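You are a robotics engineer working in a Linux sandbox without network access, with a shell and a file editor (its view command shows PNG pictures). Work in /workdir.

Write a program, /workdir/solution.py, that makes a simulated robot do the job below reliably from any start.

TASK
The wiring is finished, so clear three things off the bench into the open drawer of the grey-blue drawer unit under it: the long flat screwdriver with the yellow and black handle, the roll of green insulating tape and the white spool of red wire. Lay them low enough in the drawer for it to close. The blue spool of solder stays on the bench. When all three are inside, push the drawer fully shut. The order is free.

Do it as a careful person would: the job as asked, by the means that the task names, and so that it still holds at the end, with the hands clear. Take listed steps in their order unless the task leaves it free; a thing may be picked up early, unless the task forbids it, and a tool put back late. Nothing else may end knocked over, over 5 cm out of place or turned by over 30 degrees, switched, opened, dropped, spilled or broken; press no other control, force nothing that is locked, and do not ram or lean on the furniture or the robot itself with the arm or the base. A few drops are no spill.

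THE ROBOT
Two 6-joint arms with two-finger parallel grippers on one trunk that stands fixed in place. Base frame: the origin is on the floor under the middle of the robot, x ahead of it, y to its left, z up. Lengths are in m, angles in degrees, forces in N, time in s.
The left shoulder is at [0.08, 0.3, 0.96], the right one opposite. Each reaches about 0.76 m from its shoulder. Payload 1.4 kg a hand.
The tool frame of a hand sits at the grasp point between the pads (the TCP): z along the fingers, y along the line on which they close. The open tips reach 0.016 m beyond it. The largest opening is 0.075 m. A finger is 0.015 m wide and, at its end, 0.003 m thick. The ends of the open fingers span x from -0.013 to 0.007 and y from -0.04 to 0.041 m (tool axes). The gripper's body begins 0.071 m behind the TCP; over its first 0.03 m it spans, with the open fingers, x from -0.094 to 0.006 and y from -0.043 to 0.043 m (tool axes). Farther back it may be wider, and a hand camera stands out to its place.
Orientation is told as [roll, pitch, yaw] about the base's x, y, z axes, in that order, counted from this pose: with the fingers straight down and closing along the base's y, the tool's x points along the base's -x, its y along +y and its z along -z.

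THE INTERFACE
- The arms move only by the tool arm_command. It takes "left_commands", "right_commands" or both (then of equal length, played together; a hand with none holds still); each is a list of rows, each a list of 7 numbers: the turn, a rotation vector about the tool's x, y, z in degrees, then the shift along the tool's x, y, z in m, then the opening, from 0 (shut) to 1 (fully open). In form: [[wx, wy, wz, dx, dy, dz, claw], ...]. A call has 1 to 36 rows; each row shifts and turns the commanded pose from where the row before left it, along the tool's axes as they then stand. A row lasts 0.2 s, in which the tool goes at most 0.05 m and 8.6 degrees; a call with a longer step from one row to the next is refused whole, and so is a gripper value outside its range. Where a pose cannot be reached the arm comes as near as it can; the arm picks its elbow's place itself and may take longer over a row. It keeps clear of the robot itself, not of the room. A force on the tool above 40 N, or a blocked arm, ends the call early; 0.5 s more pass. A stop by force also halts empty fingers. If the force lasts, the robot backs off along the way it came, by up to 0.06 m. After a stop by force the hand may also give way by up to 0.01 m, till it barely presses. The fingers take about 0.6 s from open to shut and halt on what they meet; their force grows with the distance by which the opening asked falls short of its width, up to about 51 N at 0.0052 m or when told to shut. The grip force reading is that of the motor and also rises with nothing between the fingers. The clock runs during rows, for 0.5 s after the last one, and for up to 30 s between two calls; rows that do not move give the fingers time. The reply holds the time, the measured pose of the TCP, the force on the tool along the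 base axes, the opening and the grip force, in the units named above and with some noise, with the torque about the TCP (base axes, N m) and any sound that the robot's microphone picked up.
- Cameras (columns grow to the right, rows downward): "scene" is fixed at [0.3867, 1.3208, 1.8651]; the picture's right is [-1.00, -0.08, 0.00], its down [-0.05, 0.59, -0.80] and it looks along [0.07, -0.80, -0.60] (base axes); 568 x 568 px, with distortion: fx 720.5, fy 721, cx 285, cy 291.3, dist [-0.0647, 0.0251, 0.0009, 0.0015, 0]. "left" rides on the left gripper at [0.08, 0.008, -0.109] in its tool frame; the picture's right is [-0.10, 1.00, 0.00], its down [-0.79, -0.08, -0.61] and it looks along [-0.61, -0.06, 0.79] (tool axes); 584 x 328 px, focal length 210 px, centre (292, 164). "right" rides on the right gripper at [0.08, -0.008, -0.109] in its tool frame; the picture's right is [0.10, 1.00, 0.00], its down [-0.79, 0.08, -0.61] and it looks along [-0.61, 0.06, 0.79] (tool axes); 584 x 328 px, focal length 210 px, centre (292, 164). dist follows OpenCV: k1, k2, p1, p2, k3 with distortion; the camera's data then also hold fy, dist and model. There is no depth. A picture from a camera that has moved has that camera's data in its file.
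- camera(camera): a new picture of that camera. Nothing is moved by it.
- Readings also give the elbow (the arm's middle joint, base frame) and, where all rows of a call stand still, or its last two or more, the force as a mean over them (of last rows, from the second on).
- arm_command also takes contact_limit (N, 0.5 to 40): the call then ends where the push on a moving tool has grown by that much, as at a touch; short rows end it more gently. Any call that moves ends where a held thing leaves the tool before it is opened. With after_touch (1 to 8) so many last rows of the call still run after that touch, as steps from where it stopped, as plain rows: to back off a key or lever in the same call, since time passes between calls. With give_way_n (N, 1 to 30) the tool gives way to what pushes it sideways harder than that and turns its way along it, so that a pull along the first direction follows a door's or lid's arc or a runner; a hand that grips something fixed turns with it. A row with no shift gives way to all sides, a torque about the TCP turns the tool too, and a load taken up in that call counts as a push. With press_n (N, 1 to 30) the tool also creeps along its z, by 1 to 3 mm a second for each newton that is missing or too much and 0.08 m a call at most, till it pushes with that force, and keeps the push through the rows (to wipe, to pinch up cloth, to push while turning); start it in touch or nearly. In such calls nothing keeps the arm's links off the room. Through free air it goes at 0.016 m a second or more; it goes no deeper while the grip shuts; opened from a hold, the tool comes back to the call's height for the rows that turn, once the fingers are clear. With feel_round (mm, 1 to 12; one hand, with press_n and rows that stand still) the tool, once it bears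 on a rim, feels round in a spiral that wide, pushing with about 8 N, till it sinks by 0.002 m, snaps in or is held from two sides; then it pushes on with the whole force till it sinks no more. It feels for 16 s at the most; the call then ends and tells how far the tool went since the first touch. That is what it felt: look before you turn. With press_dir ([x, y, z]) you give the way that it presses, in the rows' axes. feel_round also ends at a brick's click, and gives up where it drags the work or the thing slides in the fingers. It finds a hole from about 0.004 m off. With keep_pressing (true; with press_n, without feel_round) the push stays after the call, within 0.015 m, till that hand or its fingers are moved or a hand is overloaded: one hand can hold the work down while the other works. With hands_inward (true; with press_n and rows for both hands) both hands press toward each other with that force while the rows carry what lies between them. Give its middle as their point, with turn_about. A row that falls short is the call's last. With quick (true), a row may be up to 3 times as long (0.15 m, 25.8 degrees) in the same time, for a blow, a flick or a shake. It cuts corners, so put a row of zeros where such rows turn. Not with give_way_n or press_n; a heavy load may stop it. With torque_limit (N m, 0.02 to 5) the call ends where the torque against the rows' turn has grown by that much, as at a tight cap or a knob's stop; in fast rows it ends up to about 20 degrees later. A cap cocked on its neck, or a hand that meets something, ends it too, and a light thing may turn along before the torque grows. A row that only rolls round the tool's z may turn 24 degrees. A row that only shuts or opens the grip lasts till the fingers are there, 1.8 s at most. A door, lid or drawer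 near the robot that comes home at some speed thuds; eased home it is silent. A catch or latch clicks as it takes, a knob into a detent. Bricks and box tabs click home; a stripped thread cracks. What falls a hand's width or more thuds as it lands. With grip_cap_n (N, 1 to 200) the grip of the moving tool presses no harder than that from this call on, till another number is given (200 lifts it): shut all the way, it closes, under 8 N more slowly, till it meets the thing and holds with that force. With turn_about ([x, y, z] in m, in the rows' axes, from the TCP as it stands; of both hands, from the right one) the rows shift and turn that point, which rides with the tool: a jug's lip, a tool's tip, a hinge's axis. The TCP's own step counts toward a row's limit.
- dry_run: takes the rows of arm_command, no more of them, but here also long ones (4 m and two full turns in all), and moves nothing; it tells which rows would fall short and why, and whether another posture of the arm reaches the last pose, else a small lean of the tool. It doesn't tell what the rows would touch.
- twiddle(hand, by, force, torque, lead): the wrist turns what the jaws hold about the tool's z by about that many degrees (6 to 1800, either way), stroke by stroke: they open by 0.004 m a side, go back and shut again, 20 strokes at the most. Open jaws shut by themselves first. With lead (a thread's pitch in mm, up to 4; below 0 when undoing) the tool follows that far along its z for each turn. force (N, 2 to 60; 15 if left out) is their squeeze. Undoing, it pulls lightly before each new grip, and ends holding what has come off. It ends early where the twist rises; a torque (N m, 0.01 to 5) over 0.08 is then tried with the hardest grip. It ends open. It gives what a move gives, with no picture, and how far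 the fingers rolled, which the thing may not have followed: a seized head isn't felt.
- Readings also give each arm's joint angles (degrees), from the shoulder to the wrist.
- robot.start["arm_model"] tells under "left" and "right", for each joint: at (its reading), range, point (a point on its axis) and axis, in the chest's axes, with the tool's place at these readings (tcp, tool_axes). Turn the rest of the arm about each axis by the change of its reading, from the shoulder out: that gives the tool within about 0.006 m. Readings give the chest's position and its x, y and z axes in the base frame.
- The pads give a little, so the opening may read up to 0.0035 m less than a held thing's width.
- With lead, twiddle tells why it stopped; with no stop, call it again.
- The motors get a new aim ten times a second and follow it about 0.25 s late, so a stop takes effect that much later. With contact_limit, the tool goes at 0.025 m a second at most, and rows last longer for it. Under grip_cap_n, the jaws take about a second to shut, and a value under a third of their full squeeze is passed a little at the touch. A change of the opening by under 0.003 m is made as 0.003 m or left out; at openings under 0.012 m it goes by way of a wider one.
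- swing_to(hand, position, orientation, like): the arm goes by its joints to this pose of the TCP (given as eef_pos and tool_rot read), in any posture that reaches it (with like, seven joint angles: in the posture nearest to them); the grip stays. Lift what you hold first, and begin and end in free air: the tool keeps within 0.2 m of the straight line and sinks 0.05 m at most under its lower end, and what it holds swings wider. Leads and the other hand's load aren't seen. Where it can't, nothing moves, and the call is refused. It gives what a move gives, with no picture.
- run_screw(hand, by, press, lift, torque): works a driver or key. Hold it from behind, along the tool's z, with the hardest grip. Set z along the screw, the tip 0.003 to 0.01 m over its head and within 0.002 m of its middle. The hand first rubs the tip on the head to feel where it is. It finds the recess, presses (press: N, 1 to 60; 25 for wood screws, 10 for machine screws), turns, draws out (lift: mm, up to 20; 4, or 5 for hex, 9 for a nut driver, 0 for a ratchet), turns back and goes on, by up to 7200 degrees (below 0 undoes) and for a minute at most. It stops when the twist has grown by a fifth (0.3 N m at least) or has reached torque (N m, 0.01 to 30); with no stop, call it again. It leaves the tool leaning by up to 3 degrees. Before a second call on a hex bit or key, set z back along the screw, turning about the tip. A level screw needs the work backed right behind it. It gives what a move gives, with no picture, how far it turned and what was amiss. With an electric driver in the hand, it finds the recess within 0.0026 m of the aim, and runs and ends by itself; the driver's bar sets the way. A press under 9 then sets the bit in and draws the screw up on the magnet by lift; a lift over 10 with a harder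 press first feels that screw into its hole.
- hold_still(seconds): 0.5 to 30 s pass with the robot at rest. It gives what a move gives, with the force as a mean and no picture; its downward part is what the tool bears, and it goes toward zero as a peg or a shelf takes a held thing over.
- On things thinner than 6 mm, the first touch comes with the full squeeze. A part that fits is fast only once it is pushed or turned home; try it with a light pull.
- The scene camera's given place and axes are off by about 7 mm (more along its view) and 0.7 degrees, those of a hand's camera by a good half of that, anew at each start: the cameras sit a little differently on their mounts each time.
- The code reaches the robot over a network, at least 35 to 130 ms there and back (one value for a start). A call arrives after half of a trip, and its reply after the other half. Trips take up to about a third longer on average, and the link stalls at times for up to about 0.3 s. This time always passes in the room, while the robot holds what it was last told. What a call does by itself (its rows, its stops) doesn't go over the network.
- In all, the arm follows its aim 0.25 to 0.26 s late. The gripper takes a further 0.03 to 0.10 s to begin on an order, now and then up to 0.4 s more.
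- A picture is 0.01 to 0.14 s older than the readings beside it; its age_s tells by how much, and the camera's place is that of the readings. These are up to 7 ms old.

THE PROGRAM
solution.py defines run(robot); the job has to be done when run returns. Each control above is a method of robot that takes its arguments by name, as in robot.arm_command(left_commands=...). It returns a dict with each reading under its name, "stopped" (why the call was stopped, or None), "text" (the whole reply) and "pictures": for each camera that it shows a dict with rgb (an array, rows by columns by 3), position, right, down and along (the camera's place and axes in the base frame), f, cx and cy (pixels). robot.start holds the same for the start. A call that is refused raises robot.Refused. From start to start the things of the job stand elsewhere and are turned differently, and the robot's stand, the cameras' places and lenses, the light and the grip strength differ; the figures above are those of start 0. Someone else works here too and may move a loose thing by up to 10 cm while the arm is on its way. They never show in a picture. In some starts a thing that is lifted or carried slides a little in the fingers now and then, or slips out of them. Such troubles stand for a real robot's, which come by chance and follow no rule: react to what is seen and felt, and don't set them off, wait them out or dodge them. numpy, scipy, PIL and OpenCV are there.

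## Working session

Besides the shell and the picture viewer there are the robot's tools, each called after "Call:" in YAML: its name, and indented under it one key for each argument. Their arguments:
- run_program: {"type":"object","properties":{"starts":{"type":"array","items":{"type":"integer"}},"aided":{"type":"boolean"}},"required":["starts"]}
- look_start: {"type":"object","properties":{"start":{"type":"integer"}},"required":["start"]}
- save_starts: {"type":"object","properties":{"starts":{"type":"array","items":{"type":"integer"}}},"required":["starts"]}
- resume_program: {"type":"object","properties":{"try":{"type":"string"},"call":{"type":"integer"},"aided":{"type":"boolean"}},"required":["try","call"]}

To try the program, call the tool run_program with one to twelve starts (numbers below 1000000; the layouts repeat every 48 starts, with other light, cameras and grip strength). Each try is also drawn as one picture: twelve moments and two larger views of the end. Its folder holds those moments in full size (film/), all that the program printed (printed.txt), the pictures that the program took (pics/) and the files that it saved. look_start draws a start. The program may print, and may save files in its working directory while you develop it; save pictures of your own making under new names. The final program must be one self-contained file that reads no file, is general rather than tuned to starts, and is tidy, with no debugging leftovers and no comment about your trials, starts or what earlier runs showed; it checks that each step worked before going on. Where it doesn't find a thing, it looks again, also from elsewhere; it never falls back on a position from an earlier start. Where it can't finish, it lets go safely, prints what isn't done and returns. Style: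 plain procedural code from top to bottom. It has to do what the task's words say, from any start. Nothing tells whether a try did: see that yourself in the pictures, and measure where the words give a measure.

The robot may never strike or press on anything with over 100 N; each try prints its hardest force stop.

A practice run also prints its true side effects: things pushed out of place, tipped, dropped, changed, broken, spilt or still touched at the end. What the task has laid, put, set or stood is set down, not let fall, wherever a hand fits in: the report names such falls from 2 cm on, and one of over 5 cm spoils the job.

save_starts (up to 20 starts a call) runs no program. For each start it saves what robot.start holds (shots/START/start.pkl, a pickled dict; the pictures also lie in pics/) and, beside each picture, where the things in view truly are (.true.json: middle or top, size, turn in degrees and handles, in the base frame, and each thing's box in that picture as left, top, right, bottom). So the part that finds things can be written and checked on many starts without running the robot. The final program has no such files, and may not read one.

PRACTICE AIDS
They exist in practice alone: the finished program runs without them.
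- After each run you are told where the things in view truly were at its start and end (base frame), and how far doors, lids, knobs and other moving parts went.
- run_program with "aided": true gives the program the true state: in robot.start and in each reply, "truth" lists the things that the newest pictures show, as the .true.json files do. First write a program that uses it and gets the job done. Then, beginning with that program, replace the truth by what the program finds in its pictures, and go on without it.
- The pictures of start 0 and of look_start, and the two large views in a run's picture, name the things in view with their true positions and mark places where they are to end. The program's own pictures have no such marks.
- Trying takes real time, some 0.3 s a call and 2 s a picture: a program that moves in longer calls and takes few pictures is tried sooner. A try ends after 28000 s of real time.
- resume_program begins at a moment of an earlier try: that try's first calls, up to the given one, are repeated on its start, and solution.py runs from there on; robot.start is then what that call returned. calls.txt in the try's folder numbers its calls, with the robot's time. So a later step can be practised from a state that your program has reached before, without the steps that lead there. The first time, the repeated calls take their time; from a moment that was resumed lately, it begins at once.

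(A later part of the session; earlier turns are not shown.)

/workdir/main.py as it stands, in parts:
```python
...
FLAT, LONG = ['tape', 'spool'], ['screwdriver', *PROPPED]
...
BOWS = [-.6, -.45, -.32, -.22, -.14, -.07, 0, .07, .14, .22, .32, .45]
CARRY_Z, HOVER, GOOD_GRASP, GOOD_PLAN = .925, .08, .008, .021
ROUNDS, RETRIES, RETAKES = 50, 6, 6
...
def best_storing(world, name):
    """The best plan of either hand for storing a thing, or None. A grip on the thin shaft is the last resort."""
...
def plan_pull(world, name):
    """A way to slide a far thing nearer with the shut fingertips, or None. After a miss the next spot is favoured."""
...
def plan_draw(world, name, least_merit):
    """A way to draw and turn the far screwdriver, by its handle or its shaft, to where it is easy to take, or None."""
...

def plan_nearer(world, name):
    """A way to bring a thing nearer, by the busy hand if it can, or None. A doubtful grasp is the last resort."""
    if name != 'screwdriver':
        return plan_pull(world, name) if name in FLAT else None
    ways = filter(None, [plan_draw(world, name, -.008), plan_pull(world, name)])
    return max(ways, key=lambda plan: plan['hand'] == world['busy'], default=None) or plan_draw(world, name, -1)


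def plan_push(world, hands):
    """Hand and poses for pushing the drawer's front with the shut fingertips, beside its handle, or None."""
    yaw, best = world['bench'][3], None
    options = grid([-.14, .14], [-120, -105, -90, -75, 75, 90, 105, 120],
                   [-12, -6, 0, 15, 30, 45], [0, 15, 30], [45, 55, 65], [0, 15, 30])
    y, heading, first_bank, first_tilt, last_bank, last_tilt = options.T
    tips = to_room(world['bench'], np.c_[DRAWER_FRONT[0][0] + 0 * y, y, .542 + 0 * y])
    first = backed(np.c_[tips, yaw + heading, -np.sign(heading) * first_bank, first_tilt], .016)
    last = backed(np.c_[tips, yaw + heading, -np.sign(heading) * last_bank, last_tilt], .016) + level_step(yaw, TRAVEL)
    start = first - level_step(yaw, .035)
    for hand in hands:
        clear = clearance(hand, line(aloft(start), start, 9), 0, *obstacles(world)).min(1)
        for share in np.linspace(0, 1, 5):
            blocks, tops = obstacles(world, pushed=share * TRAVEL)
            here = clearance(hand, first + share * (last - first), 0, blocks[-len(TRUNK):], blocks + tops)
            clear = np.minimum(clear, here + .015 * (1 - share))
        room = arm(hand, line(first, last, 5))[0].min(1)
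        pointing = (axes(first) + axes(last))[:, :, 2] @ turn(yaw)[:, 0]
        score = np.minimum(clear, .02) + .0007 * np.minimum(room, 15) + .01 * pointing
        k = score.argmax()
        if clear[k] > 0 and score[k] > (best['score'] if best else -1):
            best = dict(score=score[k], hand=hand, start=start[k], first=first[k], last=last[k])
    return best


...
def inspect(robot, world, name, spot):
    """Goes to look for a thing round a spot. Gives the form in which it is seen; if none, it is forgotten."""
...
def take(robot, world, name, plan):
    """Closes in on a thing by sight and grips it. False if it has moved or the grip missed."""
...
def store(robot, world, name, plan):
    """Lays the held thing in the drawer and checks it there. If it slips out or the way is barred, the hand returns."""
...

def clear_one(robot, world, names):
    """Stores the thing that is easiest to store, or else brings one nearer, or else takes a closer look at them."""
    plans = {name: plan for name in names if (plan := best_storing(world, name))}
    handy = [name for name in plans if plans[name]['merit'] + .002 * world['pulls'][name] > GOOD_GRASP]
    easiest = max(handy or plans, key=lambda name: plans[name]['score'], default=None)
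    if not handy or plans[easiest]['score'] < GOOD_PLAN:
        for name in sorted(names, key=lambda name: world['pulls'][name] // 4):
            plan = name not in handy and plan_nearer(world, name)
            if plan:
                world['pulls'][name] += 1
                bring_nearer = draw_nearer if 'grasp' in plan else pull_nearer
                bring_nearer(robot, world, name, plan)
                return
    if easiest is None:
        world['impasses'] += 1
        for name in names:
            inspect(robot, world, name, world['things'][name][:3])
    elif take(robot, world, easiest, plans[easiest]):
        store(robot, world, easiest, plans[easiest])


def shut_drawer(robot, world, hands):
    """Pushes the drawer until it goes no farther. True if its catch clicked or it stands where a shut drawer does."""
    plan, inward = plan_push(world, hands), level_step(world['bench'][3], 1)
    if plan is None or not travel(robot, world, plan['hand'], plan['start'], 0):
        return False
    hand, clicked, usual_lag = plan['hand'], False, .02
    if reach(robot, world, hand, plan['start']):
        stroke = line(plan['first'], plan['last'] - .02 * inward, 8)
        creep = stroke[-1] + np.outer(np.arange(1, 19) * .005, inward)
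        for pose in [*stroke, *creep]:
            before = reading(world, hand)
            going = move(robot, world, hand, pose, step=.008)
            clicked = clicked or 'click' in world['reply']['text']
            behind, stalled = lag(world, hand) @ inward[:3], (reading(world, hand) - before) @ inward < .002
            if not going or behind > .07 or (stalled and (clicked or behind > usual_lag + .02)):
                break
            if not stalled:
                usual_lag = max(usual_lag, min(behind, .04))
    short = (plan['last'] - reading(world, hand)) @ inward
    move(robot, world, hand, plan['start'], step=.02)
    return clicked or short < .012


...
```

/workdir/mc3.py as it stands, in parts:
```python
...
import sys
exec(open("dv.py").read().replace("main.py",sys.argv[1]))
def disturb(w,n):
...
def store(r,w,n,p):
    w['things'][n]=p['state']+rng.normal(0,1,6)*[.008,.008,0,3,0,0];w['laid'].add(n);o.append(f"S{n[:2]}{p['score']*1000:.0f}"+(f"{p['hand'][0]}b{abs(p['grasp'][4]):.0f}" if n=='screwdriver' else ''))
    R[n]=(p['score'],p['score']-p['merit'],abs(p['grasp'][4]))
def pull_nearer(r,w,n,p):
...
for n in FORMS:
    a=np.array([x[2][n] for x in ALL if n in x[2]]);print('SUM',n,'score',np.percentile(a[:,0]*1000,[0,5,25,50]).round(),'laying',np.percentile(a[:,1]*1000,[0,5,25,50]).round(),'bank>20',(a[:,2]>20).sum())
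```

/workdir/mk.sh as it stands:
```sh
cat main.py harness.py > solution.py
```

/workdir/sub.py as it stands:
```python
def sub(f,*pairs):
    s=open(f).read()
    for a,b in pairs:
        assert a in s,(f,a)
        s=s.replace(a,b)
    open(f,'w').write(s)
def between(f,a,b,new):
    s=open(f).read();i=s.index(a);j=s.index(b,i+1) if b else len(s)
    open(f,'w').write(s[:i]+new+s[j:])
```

```bash
cd /workdir && cp main.py main_v5b.py && python - <<'E'
from sub import *
between('main.py','def clear_one(','def shut_drawer(','''def clear_one(robot, world, names):
    """Stores one of the things, or brings one nearer, or else takes a closer look at them."""
    name, plan = next_step(world, names)
    if plan is None:
        world['impasses'] += 1
        for name in names:
            inspect(robot, world, name, world['things'][name][:3])
    elif 'way' not in plan:
        world['pulls'][name] += 1
        bring_nearer = draw_nearer if 'grasp' in plan else pull_nearer
        bring_nearer(robot, world, name, plan)
    elif take(robot, world, name, plan):
        store(robot, world, name, plan)


''')
between('main.py','def plan_nearer(','def plan_push(','''def plan_nearer(world, name):
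    """A way to bring a thing nearer, by the busy hand if it can, or None."""
    if name != 'screwdriver':
        return plan_pull(world, name) if name in FLAT else None
    ways = filter(None, [plan_draw(world, name, FAIR_GRASP), plan_pull(world, name)])
    return max(ways, key=lambda plan: plan['hand'] == world['busy'], default=None)


def next_step(world, names):
    """The thing to go on with and a plan that stores it or brings it nearer (None, None if there is none).

    The screwdriver needs the most room in the drawer, so it goes first. A doubtful grasp is the last resort.
    """
    plans = {name: plan for name in names if (plan := best_storing(world, name))}
    handy = [name for name in plans if plans[name]['merit'] + .002 * world['pulls'][name] > GOOD_GRASP]
    for name in sorted(names, key=lambda name: (world['pulls'][name] // 4, name not in LONG, name not in handy)):
        if plan := plans[name] if name in handy else plan_nearer(world, name):
            return name, plan
    if 'screwdriver' in names and (plan := plan_draw(world, 'screwdriver', -1)):
        return 'screwdriver', plan
    return max(plans.items(), key=lambda item: item[1]['score'], default=(None, None))


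''')
sub('main.py',("CARRY_Z, HOVER, GOOD_GRASP, GOOD_PLAN = .925, .08, .008, .021","CARRY_Z, HOVER, GOOD_GRASP, FAIR_GRASP = .925, .08, .008, -.008"))
sub('mc3.py',('''exec(open("dv.py").read().replace("main.py",sys.argv[1]))''','''exec(open("dv.py").read().replace("open('main.py').read()","open(sys.argv[1]).read().replace('score=total[n],','score=total[n],clear=clear[n],')"))'''),
("R[n]=(p['score'],p['score']-p['merit'],abs(p['grasp'][4]))","R[n]=(p['merit'],p['clear'],abs(p['grasp'][4]))"),("'score',np.perc","'merit',np.perc"),("'laying'","'clear'"))
E
awk 'length>120' main.py
export OMP_NUM_THREADS=1
python mc3.py main.py 0 96 all > a_new.txt 2>&1 & python mc3.py main_v5b.py 0 96 all > a_old.txt 2>&1; wait; grep -h -e SUM -e STUCK -e ' I ' a_old.txt a_new.txt
```

```text
Still running in the background as job /tmp/bash_jobs.1000/06c85e2a27a6 (pid 12273).
```

```bash
cd /workdir && cat /tmp/bash_jobs.1000/06c85e2a27a6/stdout /tmp/bash_jobs.1000/06c85e2a27a6/stderr; paste -d'|' <(grep -v SUM a_old.txt | cut -c1-90) <(grep -v SUM a_new.txt | cut -d' ' -f3- | cut -c1-90) | sed 's/moved/m/g; s/ok //g' | awk 'length>85 || /S..1?[0-9]( |$|[lr])/'
```

```text
80 32 ok Pta Sta30 Psp Ssp33 moved Psc I Wh Ssc15lb5
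SUM 96 stuck 0 impasse 1 Counter({'Psc': 52, 'Psp': 34, 'Pta': 32, 'Ws': 20, 'Wh': 18})
SUM tape merit [ 9. 15. 19. 20.] clear [ 8. 14. 17. 18.] bank>20 0
SUM spool merit [ 8. 16. 19. 20.] clear [ 8. 14. 15. 21.] bank>20 0
SUM screwdriver merit [-2.  8. 13. 16.] clear [ 4.  5. 11. 13.] bank>20 2
SUM 96 stuck 0 impasse 0 Counter({'Psc': 56, 'Psp': 34, 'Pta': 32, 'Ws': 28, 'Wh': 12})
SUM tape merit [ 9. 16. 18. 20.] clear [ 8.  9. 15. 18.] bank>20 0
SUM spool merit [ 8. 16. 18. 20.] clear [ 8. 11. 14. 15.] bank>20 0
SUM screwdriver merit [-1.  6. 12. 16.] clear [ 5. 11. 13. 14.] bank>20 3
2 2 Ssp39 Sta39 m Psc Wh Ssc30rb15|m Psc Psc Psc Sta39 Ssp39 Psc Ssc18rb20
10 10 Ssp35 m Sta39 Psc Psc Psc Wh Ssc27rb10|Psc Psc Psc Psc Ssp35 m Sta39 Ssc14rb25
17 17 Ssc33lb0 Psp Ssp29 m Sta16|Ssc33lb0 m Sta16 Psp Ssp29
18 18 Sta37 Ssp34 Psc Psc Psc Psc Ssc15rb20|Psc Psc Psc Psc Sta37 Ssp34 Psc Ssc17rb25
20 20 Sta37 Ssc29lb15 m Ssp22|Ssc30lb15 Sta35 m Ssp9
21 21 Sta38 Ssp32 m Psc Psc Ws Psc Ssc22rb20|m Psc Psc Psc Ws Sta38 Ssp32 Ws Ssc12rb25
25 25 Pta Sta34 m Psp Ssp35 Psc Psc Wh Ssc31lb15|Psc Psc Psc Ssc21lb20 Pta Sta31 m Psp Ssp33
30 30 Pta m Sta36 Psp Ssp25 Ws Ssc17rb15|Ws Ssc24rb15 Pta m Sta27 Psp Ssp26
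31 31 Sta38 m Ssp32 Psc Ws Ssc31rb5|Psc Psc Ssc17lb20 Sta37 m Ssp32
32 32 Pta Sta32 m Ssp31 Psc Psc Psc Wh Ssc17lb5|Psc Psc Pta Sta34 m Ssp31 Wh Ssc21rb15
35 35 Sta31 Psp Ssp33 m Ws Ssc29rb10|m Ws Ssc30rb15 Sta16 Psp Ssp33
44 44 Ssp30 Pta Sta33 m Psc Psc Ssc7rb15|m Psc Psc Ssc18rb15 Ssp24 Pta Sta33
47 47 Sta38 m Psp Ssp33 Psc Psc Psc Wh Ssc27lb15|Psc Psc Wh Ssc32lb15 Sta27 m Psp Ssp30
50 2 Sta39 Ssp38 m Psc Psc Psc Psc Ssc11lb25|m Psc Psc Psc Sta39 Ssp37 Ssc4rb20
52 4 Ssp33 Pta m Pta Sta34 Ssc6rb15|Ssc21rb15 Ssp30 Pta m Pta Sta33
64 16 Ssp38 Pta m Sta37 Psc Psc Psc Psc Ssc17rb20|Psc Ws Ssc32rb5 Ssp37 Pta m Sta28
66 18 Sta37 m Ssp38 Psc Psc Psc Psc Psc Psc Ssc10rb25|Psc Psc Psc Wh Sta37 m Ssp38 Ssc25rb15
68 20 Sta37 Psp m Ssp37 Ssc16lb15|Ssc29lb10 Sta36 Psp m Ssp34
73 25 Pta m Pta Sta37 Psp Ssp34 Psc Psc Wh Ssc30lb10|Psc Psc Ssc19lb20 Pta m Pta Sta24 Psp Ssp34
80 32 Pta Sta30 Psp Ssp33 m Psc I Wh Ssc15lb5|m Psc Wh Pta Wh Pta Sta29 Psp Ssp33 Psc Psc Psc Wh Psc Ssc12lb10
83 35 Sta24 m Ssp35 Ws Ssc27rb15|Ws Ssc31rb10 Sta18 m Ssp33
89 41 m Ssp36 Sta32 Ws Ssc16rb15|Ws Ws Ws Sta32 m Ssc15rb20 Ssp34
94 46 Sta36 Ssp34 m Ssc18lb15|m Ssc26rb15 Sta36 Ssp30
95 47 m Sta33 Psp Ssp33 Psc Psc Wh Ssc31lb10|Psc Psc Psc Wh m Sta33 Psp Ssp34 Ssc30lb10
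```

```bash
cd /workdir && python - <<'E'
from sub import *
sub('main.py',("""    for name in sorted(names, key=lambda name: (world['pulls'][name] // 4, name not in LONG, name not in handy)):
""","""    stubborn = {name: 0 if name in handy else world['pulls'][name] // 4 for name in names}
    for name in sorted(names, key=lambda name: (stubborn[name], name not in LONG, name not in handy)):
"""))
E
awk 'length>120' main.py; sh mk.sh; python -m pyflakes main.py 2>&1 | head
```

```text
python3.13: No module named pyflakes
```

Call:
run_program:
  starts: [414,405,385,386,390,394,399,402,404,409,419,431]
  aided: true

```text
start 414: the program ran to its end; ended at 378 s after 212 calls; force stops 0; side effects: none; picture: runs/045_start414/film.png
truly, at the start (base frame, m): flat screwdriver middle [0.662, -0.088, 0.865], turned -142.0 degrees; second drawer inside top [0.598, -0.12, 0.503], turned -90.0 degrees; insulating tape middle [0.75, 0.289, 0.859], turned 82.0 degrees; spool of red wire middle [0.814, -0.251, 0.864], turned -119.0 degrees; second drawer middle [0.541, -0.12, 0.511], slid to 0.25 (shut 0.0, open 0.395)
truly, at the end (base frame, m): flat screwdriver middle [0.761, -0.149, 0.518], turned 38.0 degrees; insulating tape middle [0.73, -0.025, 0.512], turned -6.0 degrees; second drawer middle [0.791, -0.12, 0.511], slid to -0.0 (shut 0.0, open 0.395)
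truly, parts that move: second drawer slides from 0 (shut) to 395 (open) mm: 250 at the start, 0 to 250 on the way, -0 at the end; top drawer slides from 0 (shut) to 395 (open) mm: 0 at the start, 0 to 0 on the way, 0 at the end; glue gun trigger turns from 0 (shut) to 24 (open) degrees: -0 at the start, -0 to -0 on the way, -0 at the end; amplifier gain knob turns from 0 (shut) to 270 (open) degrees: 0 at the start, 0 to 0 on the way, 0 at the end; third drawer slides from 0 (shut) to 395 (open) mm: 0 at the start, 0 to 0 on the way, 0 at the end; bottom drawer slides from 0 (shut) to 395 (open) mm: 0 at the start, 0 to 0 on the way, 0 at the end; fume fan switch turns from -12 (shut) to 12 (open) degrees: -12 at the start, -12 to -12 on the way, -12 at the end

start 405: the program ran to its end; ended at 187 s after 118 calls; force stops 0; side effects: none; picture: runs/045_start405/film.png
truly, at the start (base frame, m): flat screwdriver middle [0.618, 0.009, 0.865], turned -73.0 degrees; second drawer inside top [0.598, -0.07, 0.503], turned -90.0 degrees; insulating tape middle [0.609, 0.296, 0.859], turned 106.0 degrees; spool of red wire middle [0.669, -0.227, 0.864], turned -104.0 degrees; second drawer middle [0.541, -0.07, 0.511], slid to 0.25 (shut 0.0, open 0.395)
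truly, at the end (base frame, m): flat screwdriver middle [0.786, -0.025, 0.518], turned -90.0 degrees; insulating tape middle [0.698, 0.017, 0.512], turned 101.0 degrees; second drawer middle [0.791, -0.07, 0.511], slid to -0.0 (shut 0.0, open 0.395)
truly, parts that move: second drawer slides from 0 (shut) to 395 (open) mm: 250 at the start, -0 to 250 on the way, -0 at the end; top drawer slides from 0 (shut) to 395 (open) mm: 0 at the start, 0 to 0 on the way, 0 at the end; third drawer slides from 0 (shut) to 395 (open) mm: 0 at the start, 0 to 0 on the way, 0 at the end; bottom drawer slides from 0 (shut) to 395 (open) mm: 0 at the start, 0 to 0 on the way, 0 at the end; amplifier power key slides from 0 (shut) to 1 (open) mm: -0 at the start, -0 to -0 on the way, -0 at the end

start 385: the program ran to its end; ended at 198 s after 130 calls; force stops 0; side effects: none; picture: runs/045_start385/film.png
truly, at the start (base frame, m): flat screwdriver middle [0.566, 0.452, 0.865], turned 137.0 degrees; second drawer inside top [0.508, 0.338, 0.503], turned -45.0 degrees; insulating tape middle [0.419, 0.578, 0.859], turned 174.0 degrees; spool of red wire middle [0.78, 0.383, 0.864], turned -32.0 degrees; second drawer middle [0.468, 0.298, 0.511], slid to 0.25 (shut 0.0, open 0.395); new brass piezo disc middle [0.52, 0.689, 0.85], turned -45.0 degrees; small jack plug middle [0.383, 0.972, 0.855], turned -52.0 degrees; mini usb plug middle [0.331, 1.02, 0.854], turned 29.0 degrees; brass tip cleaner middle [0.626, 0.612, 0.859], turned -45.0 degrees; tip cleaner tray middle [0.626, 0.612, 0.854], turned -45.0 degrees
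truly, at the end (base frame, m): flat screwdriver middle [0.605, 0.485, 0.518], turned 110.0 degrees; spool of red wire middle [0.674, 0.354, 0.517], turned -79.0 degrees; second drawer middle [0.644, 0.475, 0.511], slid to -0.0 (shut 0.0, open 0.395); new brass piezo disc middle [0.52, 0.689, 0.85], turned -45.0 degrees
truly, parts that move: second drawer slides from 0 (shut) to 395 (open) mm: 250 at the start, -0 to 250.1 on the way, -0 at the end; glue gun trigger turns from 0 (shut) to 24 (open) degrees: -0 at the start, -0 to -0 on the way, -0 at the end; top drawer slides from 0 (shut) to 395 (open) mm: 0 at the start, 0 to 0 on the way, 0 at the end; amplifier gain knob turns from 0 (shut) to 270 (open) degrees: 0 at the start, 0 to 0 on the way, 0 at the end; third drawer slides from 0 (shut) to 395 (open) mm: 0 at the start, 0 to 0 on the way, 0 at the end; bottom drawer slides from 0 (shut) to 395 (open) mm: 0 at the start, 0 to 0 on the way, 0 at the end; fume fan switch turns from -12 (shut) to 12 (open) degrees: -12 at the start, -12 to -12 on the way, -12 at the end

start 386: the program ran to its end; ended at 307 s after 186 calls; force stops 0; side effects: none; picture: runs/045_start386/film.png
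truly, at the start (base frame, m): flat screwdriver middle [0.691, -0.023, 0.865], turned 62.0 degrees; second drawer inside top [0.548, -0.07, 0.503], turned -90.0 degrees; insulating tape middle [0.563, 0.109, 0.859], turned 138.0 degrees; spool of red wire middle [0.566, -0.129, 0.864], turned -170.0 degrees; second drawer middle [0.491, -0.07, 0.511], slid to 0.25 (shut 0.0, open 0.395); new brass piezo disc middle [0.805, 0.17, 0.85], turned -90.0 degrees
truly, at the end (base frame, m): flat screwdriver middle [0.738, -0.125, 0.515], turned 90.0 degrees; insulating tape middle [0.674, 0.02, 0.512], turned 77.0 degrees; second drawer middle [0.741, -0.07, 0.511], slid to -0.0 (shut 0.0, open 0.395)
truly, parts that move: second drawer slides from 0 (shut) to 395 (open) mm: 250 at the start, 0 to 250 on the way, -0 at the end; glue gun trigger turns from 0 (shut) to 24 (open) degrees: -0 at the start, -0 to -0 on the way, -0 at the end; top drawer slides from 0 (shut) to 395 (open) mm: 0 at the start, 0 to 0 on the way, 0 at the end; amplifier power key slides from 0 (shut) to 1 (open) mm: -0 at the start, -0 to -0 on the way, -0 at the end; amplifier gain knob turns from 0 (shut) to 270 (open) degrees: 0 at the start, 0 to 0 on the way, 0 at the end; third drawer slides from 0 (shut) to 395 (open) mm: 0 at the start, 0 to 0 on the way, 0 at the end; bottom drawer slides from 0 (shut) to 395 (open) mm: 0 at the start, 0 to 0 on the way, 0 at the end

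start 390: the program ran to its end; ended at 185 s after 118 calls; force stops 0; side effects: none; picture: runs/045_start390/film.png
truly, at the start (base frame, m): flat screwdriver middle [0.536, 0.499, 0.865], turned -37.0 degrees; second drawer inside top [0.472, 0.303, 0.503], turned -45.0 degrees; insulating tape middle [0.35, 0.595, 0.859], turned -59.0 degrees; spool of red wire middle [0.654, 0.337, 0.864], turned -27.0 degrees; second drawer middle [0.432, 0.263, 0.511], slid to 0.25 (shut 0.0, open 0.395); new brass piezo disc middle [0.484, 0.654, 0.85], turned -45.0 degrees; small jack plug middle [0.348, 0.937, 0.855], turned -52.0 degrees; mini usb plug middle [0.295, 0.984, 0.854], turned 29.0 degrees; brass tip cleaner middle [0.59, 0.576, 0.859], turned -45.0 degrees; tip cleaner tray middle [0.59, 0.576, 0.854], turned -45.0 degrees; soldering iron cord middle [0.539, 0.875, 0.856]; small clear bag middle [0.278, 1.061, 0.85], its own corners [[0.222, 1.071, 0.85], [0.291, 1.005, 0.85], [0.334, 1.05, 0.85], [0.265, 1.116, 0.85]], 100% lying open
truly, at the end (base frame, m): flat screwdriver middle [0.609, 0.39, 0.518], turned -10.0 degrees; spool of red wire middle [0.644, 0.326, 0.517], turned -87.0 degrees; second drawer middle [0.609, 0.439, 0.511], slid to -0.0 (shut 0.0, open 0.395); new brass piezo disc middle [0.484, 0.654, 0.85], turned -45.0 degrees; brass tip cleaner middle [0.59, 0.576, 0.859], turned -45.0 degrees; tip cleaner tray middle [0.59, 0.576, 0.854], turned -45.0 degrees
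truly, parts that move: second drawer slides from 0 (shut) to 395 (open) mm: 250 at the start, 0 to 250 on the way, -0 at the end; amplifier gain knob turns from 0 (shut) to 270 (open) degrees: 0 at the start, 0 to 0 on the way, 0 at the end; glue gun trigger turns from 0 (shut) to 24 (open) degrees: -0 at the start, -0 to -0 on the way, -0 at the end; top drawer slides from 0 (shut) to 395 (open) mm: 0 at the start, 0 to 0 on the way, 0 at the end; amplifier power key slides from 0 (shut) to 1 (open) mm: -0 at the start, -0 to -0 on the way, -0 at the end; third drawer slides from 0 (shut) to 395 (open) mm: 0 at the start, 0 to 0 on the way, 0 at the end; bottom drawer slides from 0 (shut) to 395 (open) mm: 0 at the start, 0 to 0 on the way, 0 at the end

start 394: the program ran to its end; ended at 280 s after 169 calls; force stops 0; side effects: none; picture: runs/045_start394/film.png
truly, at the start (base frame, m): flat screwdriver middle [0.729, -0.006, 0.865], turned 93.0 degrees; second drawer inside top [0.548, -0.07, 0.503], turned -90.0 degrees; insulating tape middle [0.689, 0.332, 0.859], turned 8.0 degrees; spool of red wire middle [0.619, -0.213, 0.864], turned 93.0 degrees; second drawer middle [0.491, -0.07, 0.511], slid to 0.25 (shut 0.0, open 0.395); new brass piezo disc middle [0.805, 0.17, 0.85], turned -90.0 degrees
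truly, at the end (base frame, m): flat screwdriver middle [0.743, -0.114, 0.518], turned 91.0 degrees; insulating tape middle [0.678, 0.027, 0.512], turned -73.0 degrees; spool of red wire middle [0.659, -0.154, 0.517], turned 82.0 degrees; second drawer middle [0.741, -0.07, 0.511], slid to -0.0 (shut 0.0, open 0.395)
truly, parts that move: second drawer slides from 0 (shut) to 395 (open) mm: 250 at the start, -0 to 250 on the way, -0 at the end; glue gun trigger turns from 0 (shut) to 24 (open) degrees: -0 at the start, -0 to -0 on the way, -0 at the end; top drawer slides from 0 (shut) to 395 (open) mm: 0 at the start, 0 to 0 on the way, 0 at the end; amplifier power key slides from 0 (shut) to 1 (open) mm: -0 at the start, -0 to -0 on the way, -0 at the end; amplifier gain knob turns from 0 (shut) to 270 (open) degrees: 0 at the start, 0 to 0 on the way, 0 at the end; third drawer slides from 0 (shut) to 395 (open) mm: 0 at the start, 0 to 0 on the way, 0 at the end; bottom drawer slides from 0 (shut) to 395 (open) mm: 0 at the start, 0 to 0 on the way, 0 at the end

start 399: the program ran to its end; ended at 207 s after 136 calls; force stops 0; side effects: none; picture: runs/045_start399/film.png
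truly, at the start (base frame, m): flat screwdriver middle [0.521, -0.118, 0.865], turned -92.0 degrees; second drawer inside top [0.479, -0.013, 0.503], turned -135.0 degrees; insulating tape middle [0.717, 0.055, 0.859], turned -25.0 degrees; spool of red wire middle [0.502, -0.317, 0.864], turned 106.0 degrees; second drawer middle [0.439, 0.027, 0.511], slid to 0.25 (shut 0.0, open 0.395); hot glue gun middle [0.661, -0.397, 0.865], turned 126.0 degrees; glue gun trigger middle [0.653, -0.394, 0.865], turned to -0.0 degrees (shut 0.0, open 24.0); spool of solder middle [0.721, -0.24, 0.864], turned -135.0 degrees; glue gun cord middle [0.7, -0.509, 0.857]; top drawer middle [0.616, -0.149, 0.616], slid to 0.0 (shut 0.0, open 0.395); brass tip cleaner middle [0.753, -0.131, 0.859], turned -135.0 degrees; tip cleaner tray middle [0.753, -0.131, 0.854], turned -135.0 degrees; fume fan switch middle [0.685, -0.593, 0.864], turned to -12.0 degrees (shut -12.0, open 12.0); used carbon filter middle [0.733, -0.578, 0.954]; test amplifier middle [0.838, -0.343, 0.873], turned -135.0 degrees
truly, at the end (base frame, m): flat screwdriver middle [0.569, -0.159, 0.518], turned -107.0 degrees; insulating tape middle [0.633, -0.036, 0.512], turned 18.0 degrees; second drawer middle [0.616, -0.149, 0.511], slid to -0.0 (shut 0.0, open 0.395)
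truly, parts that move: second drawer slides from 0 (shut) to 395 (open) mm: 250 at the start, 0 to 250.2 on the way, -0 at the end; glue gun trigger turns from 0 (shut) to 24 (open) degrees: -0 at the start, -0 to -0 on the way, -0 at the end; top drawer slides from 0 (shut) to 395 (open) mm: 0 at the start, 0 to 0 on the way, 0 at the end; fume fan switch turns from -12 (shut) to 12 (open) degrees: -12 at the start, -12 to -12 on the way, -12 at the end; amplifier gain knob turns from 0 (shut) to 270 (open) degrees: 0 at the start, 0 to 0 on the way, 0 at the end; third drawer slides from 0 (shut) to 395 (open) mm: 0 at the start, 0 to 0 on the way, 0 at the end; bottom drawer slides from 0 (shut) to 395 (open) mm: 0 at the start, 0 to 0 on the way, 0 at the end

start 402: the program ran to its end; ended at 236 s after 140 calls; force stops 0; side effects: none; picture: runs/045_start402/film.png
truly, at the start (base frame, m): flat screwdriver middle [0.704, 0.014, 0.865], turned 105.0 degrees; second drawer inside top [0.548, -0.07, 0.503], turned -90.0 degrees; insulating tape middle [0.63, 0.262, 0.859], turned 178.0 degrees; spool of red wire middle [0.626, -0.246, 0.864], turned -130.0 degrees; second drawer middle [0.491, -0.07, 0.511], slid to 0.25 (shut 0.0, open 0.395); new brass piezo disc middle [0.805, 0.17, 0.85], turned -90.0 degrees
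truly, at the end (base frame, m): flat screwdriver middle [0.74, -0.114, 0.51], turned 97.0 degrees; insulating tape middle [0.681, 0.031, 0.512], turned 93.0 degrees; second drawer middle [0.741, -0.07, 0.511], slid to -0.0 (shut 0.0, open 0.395)
truly, parts that move: second drawer slides from 0 (shut) to 395 (open) mm: 250 at the start, -0 to 250 on the way, -0 at the end; top drawer slides from 0 (shut) to 395 (open) mm: 0 at the start, 0 to 0 on the way, 0 at the end; amplifier power key slides from 0 (shut) to 1 (open) mm: -0 at the start, -0 to -0 on the way, -0 at the end; amplifier gain knob turns from 0 (shut) to 270 (open) degrees: 0 at the start, 0 to 0 on the way, 0 at the end; third drawer slides from 0 (shut) to 395 (open) mm: 0 at the start, 0 to 0 on the way, 0 at the end; bottom drawer slides from 0 (shut) to 395 (open) mm: 0 at the start, 0 to 0 on the way, 0 at the end

start 404: the program ran to its end; ended at 197 s after 127 calls; force stops 0; side effects: none; picture: runs/045_start404/film.png
truly, at the start (base frame, m): flat screwdriver middle [0.588, 0.002, 0.865], turned -77.0 degrees; second drawer inside top [0.548, -0.07, 0.503], turned -90.0 degrees; insulating tape middle [0.6, 0.279, 0.859], turned -137.0 degrees; spool of red wire middle [0.767, -0.298, 0.864], turned -110.0 degrees; second drawer middle [0.491, -0.07, 0.511], slid to 0.25 (shut 0.0, open 0.395); new brass piezo disc middle [0.805, 0.17, 0.85], turned -90.0 degrees
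truly, at the end (base frame, m): flat screwdriver middle [0.708, -0.113, 0.518], turned -74.0 degrees; insulating tape middle [0.684, 0.025, 0.512], turned 126.0 degrees; second drawer middle [0.741, -0.07, 0.511], slid to -0.0 (shut 0.0, open 0.395)
truly, parts that move: second drawer slides from 0 (shut) to 395 (open) mm: 250 at the start, -0 to 250 on the way, -0 at the end; top drawer slides from 0 (shut) to 395 (open) mm: 0 at the start, 0 to 0 on the way, 0 at the end; third drawer slides from 0 (shut) to 395 (open) mm: 0 at the start, 0 to 0 on the way, 0 at the end; bottom drawer slides from 0 (shut) to 395 (open) mm: 0 at the start, 0 to 0 on the way, 0 at the end; glue gun trigger turns from 0 (shut) to 24 (open) degrees: -0 at the start, -0 to -0 on the way, -0 at the end; fume fan switch turns from -12 (shut) to 12 (open) degrees: -12 at the start, -12 to -12 on the way, -12 at the end; amplifier gain knob turns from 0 (shut) to 270 (open) degrees: 0 at the start, 0 to 0 on the way, 0 at the end

start 409: the program ran to its end; ended at 343 s after 197 calls; force stops 0; side effects: none; picture: runs/045_start409/film.png
truly, at the start (base frame, m): flat screwdriver middle [0.674, 0.048, 0.865], turned -103.0 degrees; second drawer inside top [0.548, -0.02, 0.503], turned -90.0 degrees; insulating tape middle [0.726, 0.343, 0.859], turned -43.0 degrees; spool of red wire middle [0.703, -0.217, 0.864], turned -153.0 degrees; second drawer middle [0.491, -0.02, 0.511], slid to 0.25 (shut 0.0, open 0.395); new brass piezo disc middle [0.805, 0.22, 0.85], turned -90.0 degrees
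truly, at the end (base frame, m): flat screwdriver middle [0.71, -0.046, 0.51], turned -61.0 degrees; insulating tape middle [0.666, 0.087, 0.512], turned -118.0 degrees; second drawer middle [0.741, -0.02, 0.511], slid to -0.0 (shut 0.0, open 0.395)
truly, parts that move: second drawer slides from 0 (shut) to 395 (open) mm: 250 at the start, -0 to 250 on the way, -0 at the end; top drawer slides from 0 (shut) to 395 (open) mm: 0 at the start, 0 to 0 on the way, 0 at the end; amplifier gain knob turns from 0 (shut) to 270 (open) degrees: 0 at the start, 0 to 0 on the way, 0 at the end; glue gun trigger turns from 0 (shut) to 24 (open) degrees: -0 at the start, -0 to -0 on the way, -0 at the end; third drawer slides from 0 (shut) to 395 (open) mm: 0 at the start, 0 to 0 on the way, 0 at the end; bottom drawer slides from 0 (shut) to 395 (open) mm: 0 at the start, 0 to 0 on the way, 0 at the end; fume fan switch turns from -12 (shut) to 12 (open) degrees: -12 at the start, -12 to -12 on the way, -12 at the end

start 419: the program ran to its end; ended at 216 s after 130 calls; force stops 0; side effects: none; picture: runs/045_start419/film.png
truly, at the start (base frame, m): flat screwdriver middle [0.695, -0.08, 0.865], turned 170.0 degrees; second drawer inside top [0.548, -0.07, 0.503], turned -90.0 degrees; insulating tape middle [0.673, 0.183, 0.859], turned -47.0 degrees; spool of red wire middle [0.687, -0.26, 0.864], turned -96.0 degrees; second drawer middle [0.491, -0.07, 0.511], slid to 0.25 (shut 0.0, open 0.395); new brass piezo disc middle [0.805, 0.17, 0.85], turned -90.0 degrees
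truly, at the end (base frame, m): flat screwdriver middle [0.711, -0.114, 0.518], turned -62.0 degrees; insulating tape middle [0.681, 0.026, 0.512], turned -124.0 degrees; second drawer middle [0.741, -0.07, 0.511], slid to -0.0 (shut 0.0, open 0.395)
truly, parts that move: second drawer slides from 0 (shut) to 395 (open) mm: 250 at the start, 0 to 250.1 on the way, -0 at the end; top drawer slides from 0 (shut) to 395 (open) mm: 0 at the start, 0 to 0 on the way, 0 at the end; glue gun trigger turns from 0 (shut) to 24 (open) degrees: -0 at the start, -0 to -0 on the way, -0 at the end; amplifier gain knob turns from 0 (shut) to 270 (open) degrees: 0 at the start, 0 to 0 on the way, 0 at the end; third drawer slides from 0 (shut) to 395 (open) mm: 0 at the start, 0 to 0 on the way, 0 at the end; bottom drawer slides from 0 (shut) to 395 (open) mm: 0 at the start, 0 to 0 on the way, 0 at the end; fume fan switch turns from -12 (shut) to 12 (open) degrees: -12 at the start, -12 to -12 on the way, -12 at the end

start 431: the program ran to its end; ended at 262 s after 171 calls; force stops 0; side effects: none; picture: runs/045_start431/film.png
truly, at the start (base frame, m): flat screwdriver middle [0.715, 0.095, 0.865], turned -100.0 degrees; second drawer inside top [0.548, 0.03, 0.503], turned -90.0 degrees; insulating tape middle [0.592, 0.263, 0.859], turned 140.0 degrees; spool of red wire middle [0.73, -0.231, 0.864], turned 59.0 degrees; second drawer middle [0.491, 0.03, 0.511], slid to 0.25 (shut 0.0, open 0.395); new brass piezo disc middle [0.805, 0.27, 0.85], turned -90.0 degrees
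truly, at the end (base frame, m): flat screwdriver middle [0.691, -0.01, 0.518], turned -76.0 degrees; insulating tape middle [0.663, 0.129, 0.512], turned 41.0 degrees; second drawer middle [0.741, 0.03, 0.511], slid to -0.0 (shut 0.0, open 0.395)
truly, parts that move: second drawer slides from 0 (shut) to 395 (open) mm: 250 at the start, -0 to 250 on the way, -0 at the end; top drawer slides from 0 (shut) to 395 (open) mm: 0 at the start, 0 to 0 on the way, 0 at the end; amplifier gain knob turns from 0 (shut) to 270 (open) degrees: 0 at the start, 0 to 0 on the way, 0 at the end; glue gun trigger turns from 0 (shut) to 24 (open) degrees: -0 at the start, -0 to -0 on the way, -0 at the end; third drawer slides from 0 (shut) to 395 (open) mm: 0 at the start, 0 to 0 on the way, 0 at the end; bottom drawer slides from 0 (shut) to 395 (open) mm: 0 at the start, 0 to 0 on the way, 0 at the end; fume fan switch turns from -12 (shut) to 12 (open) degrees: -12 at the start, -12 to -12 on the way, -12 at the end
```

```bash
cd /workdir && cp main.py main_v5.py && python summ.py 045; grep -l leant runs/045*/trace.txt; python t65.py | tail -6
```

```text
385 Tsc Ssc Tta Sta Psp Tsp Ssp Dc | ta z512 gap36, sp z517 gap29, sc z518 gap33, bench 1,0,-0
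386 Wsc Tsc Ssc ?sc Lsc Tta Sta Tsp Ssp Tsp Ssp Dc | ta z512 gap45, sp z517 gap22, sc z515 gap7, bench 0,-12,-0
      Ssc #41 >> ['heard: thud', 'stopped in row 7 (right hand): the held thing left the tool; the commanded pose is now the measured o
      Ssp #133 >> ['stopped in row 7 (right hand): the held thing left the tool; the commanded pose is now the measured one']
390 Tscx Tsc Ssc Ttax Tta Sta Tsp Ssp Dc | ta z512 gap43, sp z517 gap29, sc z518 gap41, bench 8,1,-1
      Dc #117 >> ["left hand out of reach, approached as far as the arm can: row 11 (row 11: the arm would meet the robot's body; shor
      Dc #118 >> ["left hand out of reach, approached as far as the arm can: row 1 (row 1: the arm would meet the robot's body; short 
394 Psc Psc Psc Psc Tsc Ssc Tsp Ssp Pta Tta Sta Dc | ta z512 gap38, sp z517 gap33, sc z518 gap18, bench 2,-1,-0
399 Tscx Tsc Ssc Tsp Ssp Pta Tta Sta Dc | ta z512 gap42, sp z517 gap30, sc z518 gap30, bench -8,-5,0
402 Psc Psc Tsc Ssc Tta Sta Tsp Ssp Dc | ta z512 gap33, sp z517 gap33, sc z510 gap19, bench 2,-7,0
404 Tsc Ssc Tta Sta Psp Tsp Ssp Dc | ta z512 gap39, sp z517 gap24, sc z518 gap19, bench 4,-13,-0
405 Tscx Tsc Ssc Tta Sta Tsp Ssp Dc | ta z512 gap22, sp z517 gap29, sc z518 gap16, bench -6,-2,0
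409 Psc Psc Tsc Ssc~31.5>0.0 ?sc Lsc Pta Tta Sta Psp Psp Tsp Ssp~59.8>57.7 Dc | ta z512 gap28, sp z517 gap36, sc z510 gap44, bench -3,-8,0
      Ssc #46 >> ['heard: thud', 'stopped in row 5 (left hand): the held thing left the tool; the commanded pose is now the measured on
414 Wsc Tsc Ssc~31.9>0.0 ?sc Lsc Lsc Pta Tta Sta Psp Psp Tsp Ssp Dc | ta z512 gap39, sp z517 gap8, sc z518 gap19, bench 4,-15,1
419 Wsc Tsc Ssc Tta Sta Tsp Ssp Dc | ta z512 gap38, sp z517 gap22, sc z518 gap26, bench 4,-9,-0
431 Psc Psc Psc Tsc Ssc Ttax Tta Sta Psp Tsp Ssp Dc | ta z512 gap35, sp z517 gap15, sc z518 gap21, bench -10,2,-0
042_start400 0.140 tilt40 len 0.23 from 119 plan 119 trail 113 got 114 roll 0 planX 0.334 gotX 0.325 gripX 0.350>0.265
042_start412 0.115 tilt35 len 0.12 from -131 plan -131 trail -140 got -125 roll 22 planX 0.339 gotX 0.319 gripX 0.361>0.263
042_start414 0.140 tilt35 len 0.20 from -142 plan -122 trail -108 got -109 roll 173 planX 0.355 gotX 0.294 gripX 0.285>0.269
042_start425 0.140 tilt45 len 0.29 from -159 plan -119 trail -111 got -122 roll 22 planX 0.337 gotX 0.335 gripX 0.320>0.263
045_start414 0.090 tilt40 len 0.16 from -142 plan -142 trail -108 got -137 roll 22 planX 0.357 gotX 0.341 gripX 0.307>0.283
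045_start419 0.090 tilt40 len 0.21 from 170 plan -130 trail -125 got -130 roll 0 planX 0.349 gotX 0.345 gripX 0.373>0.289
```

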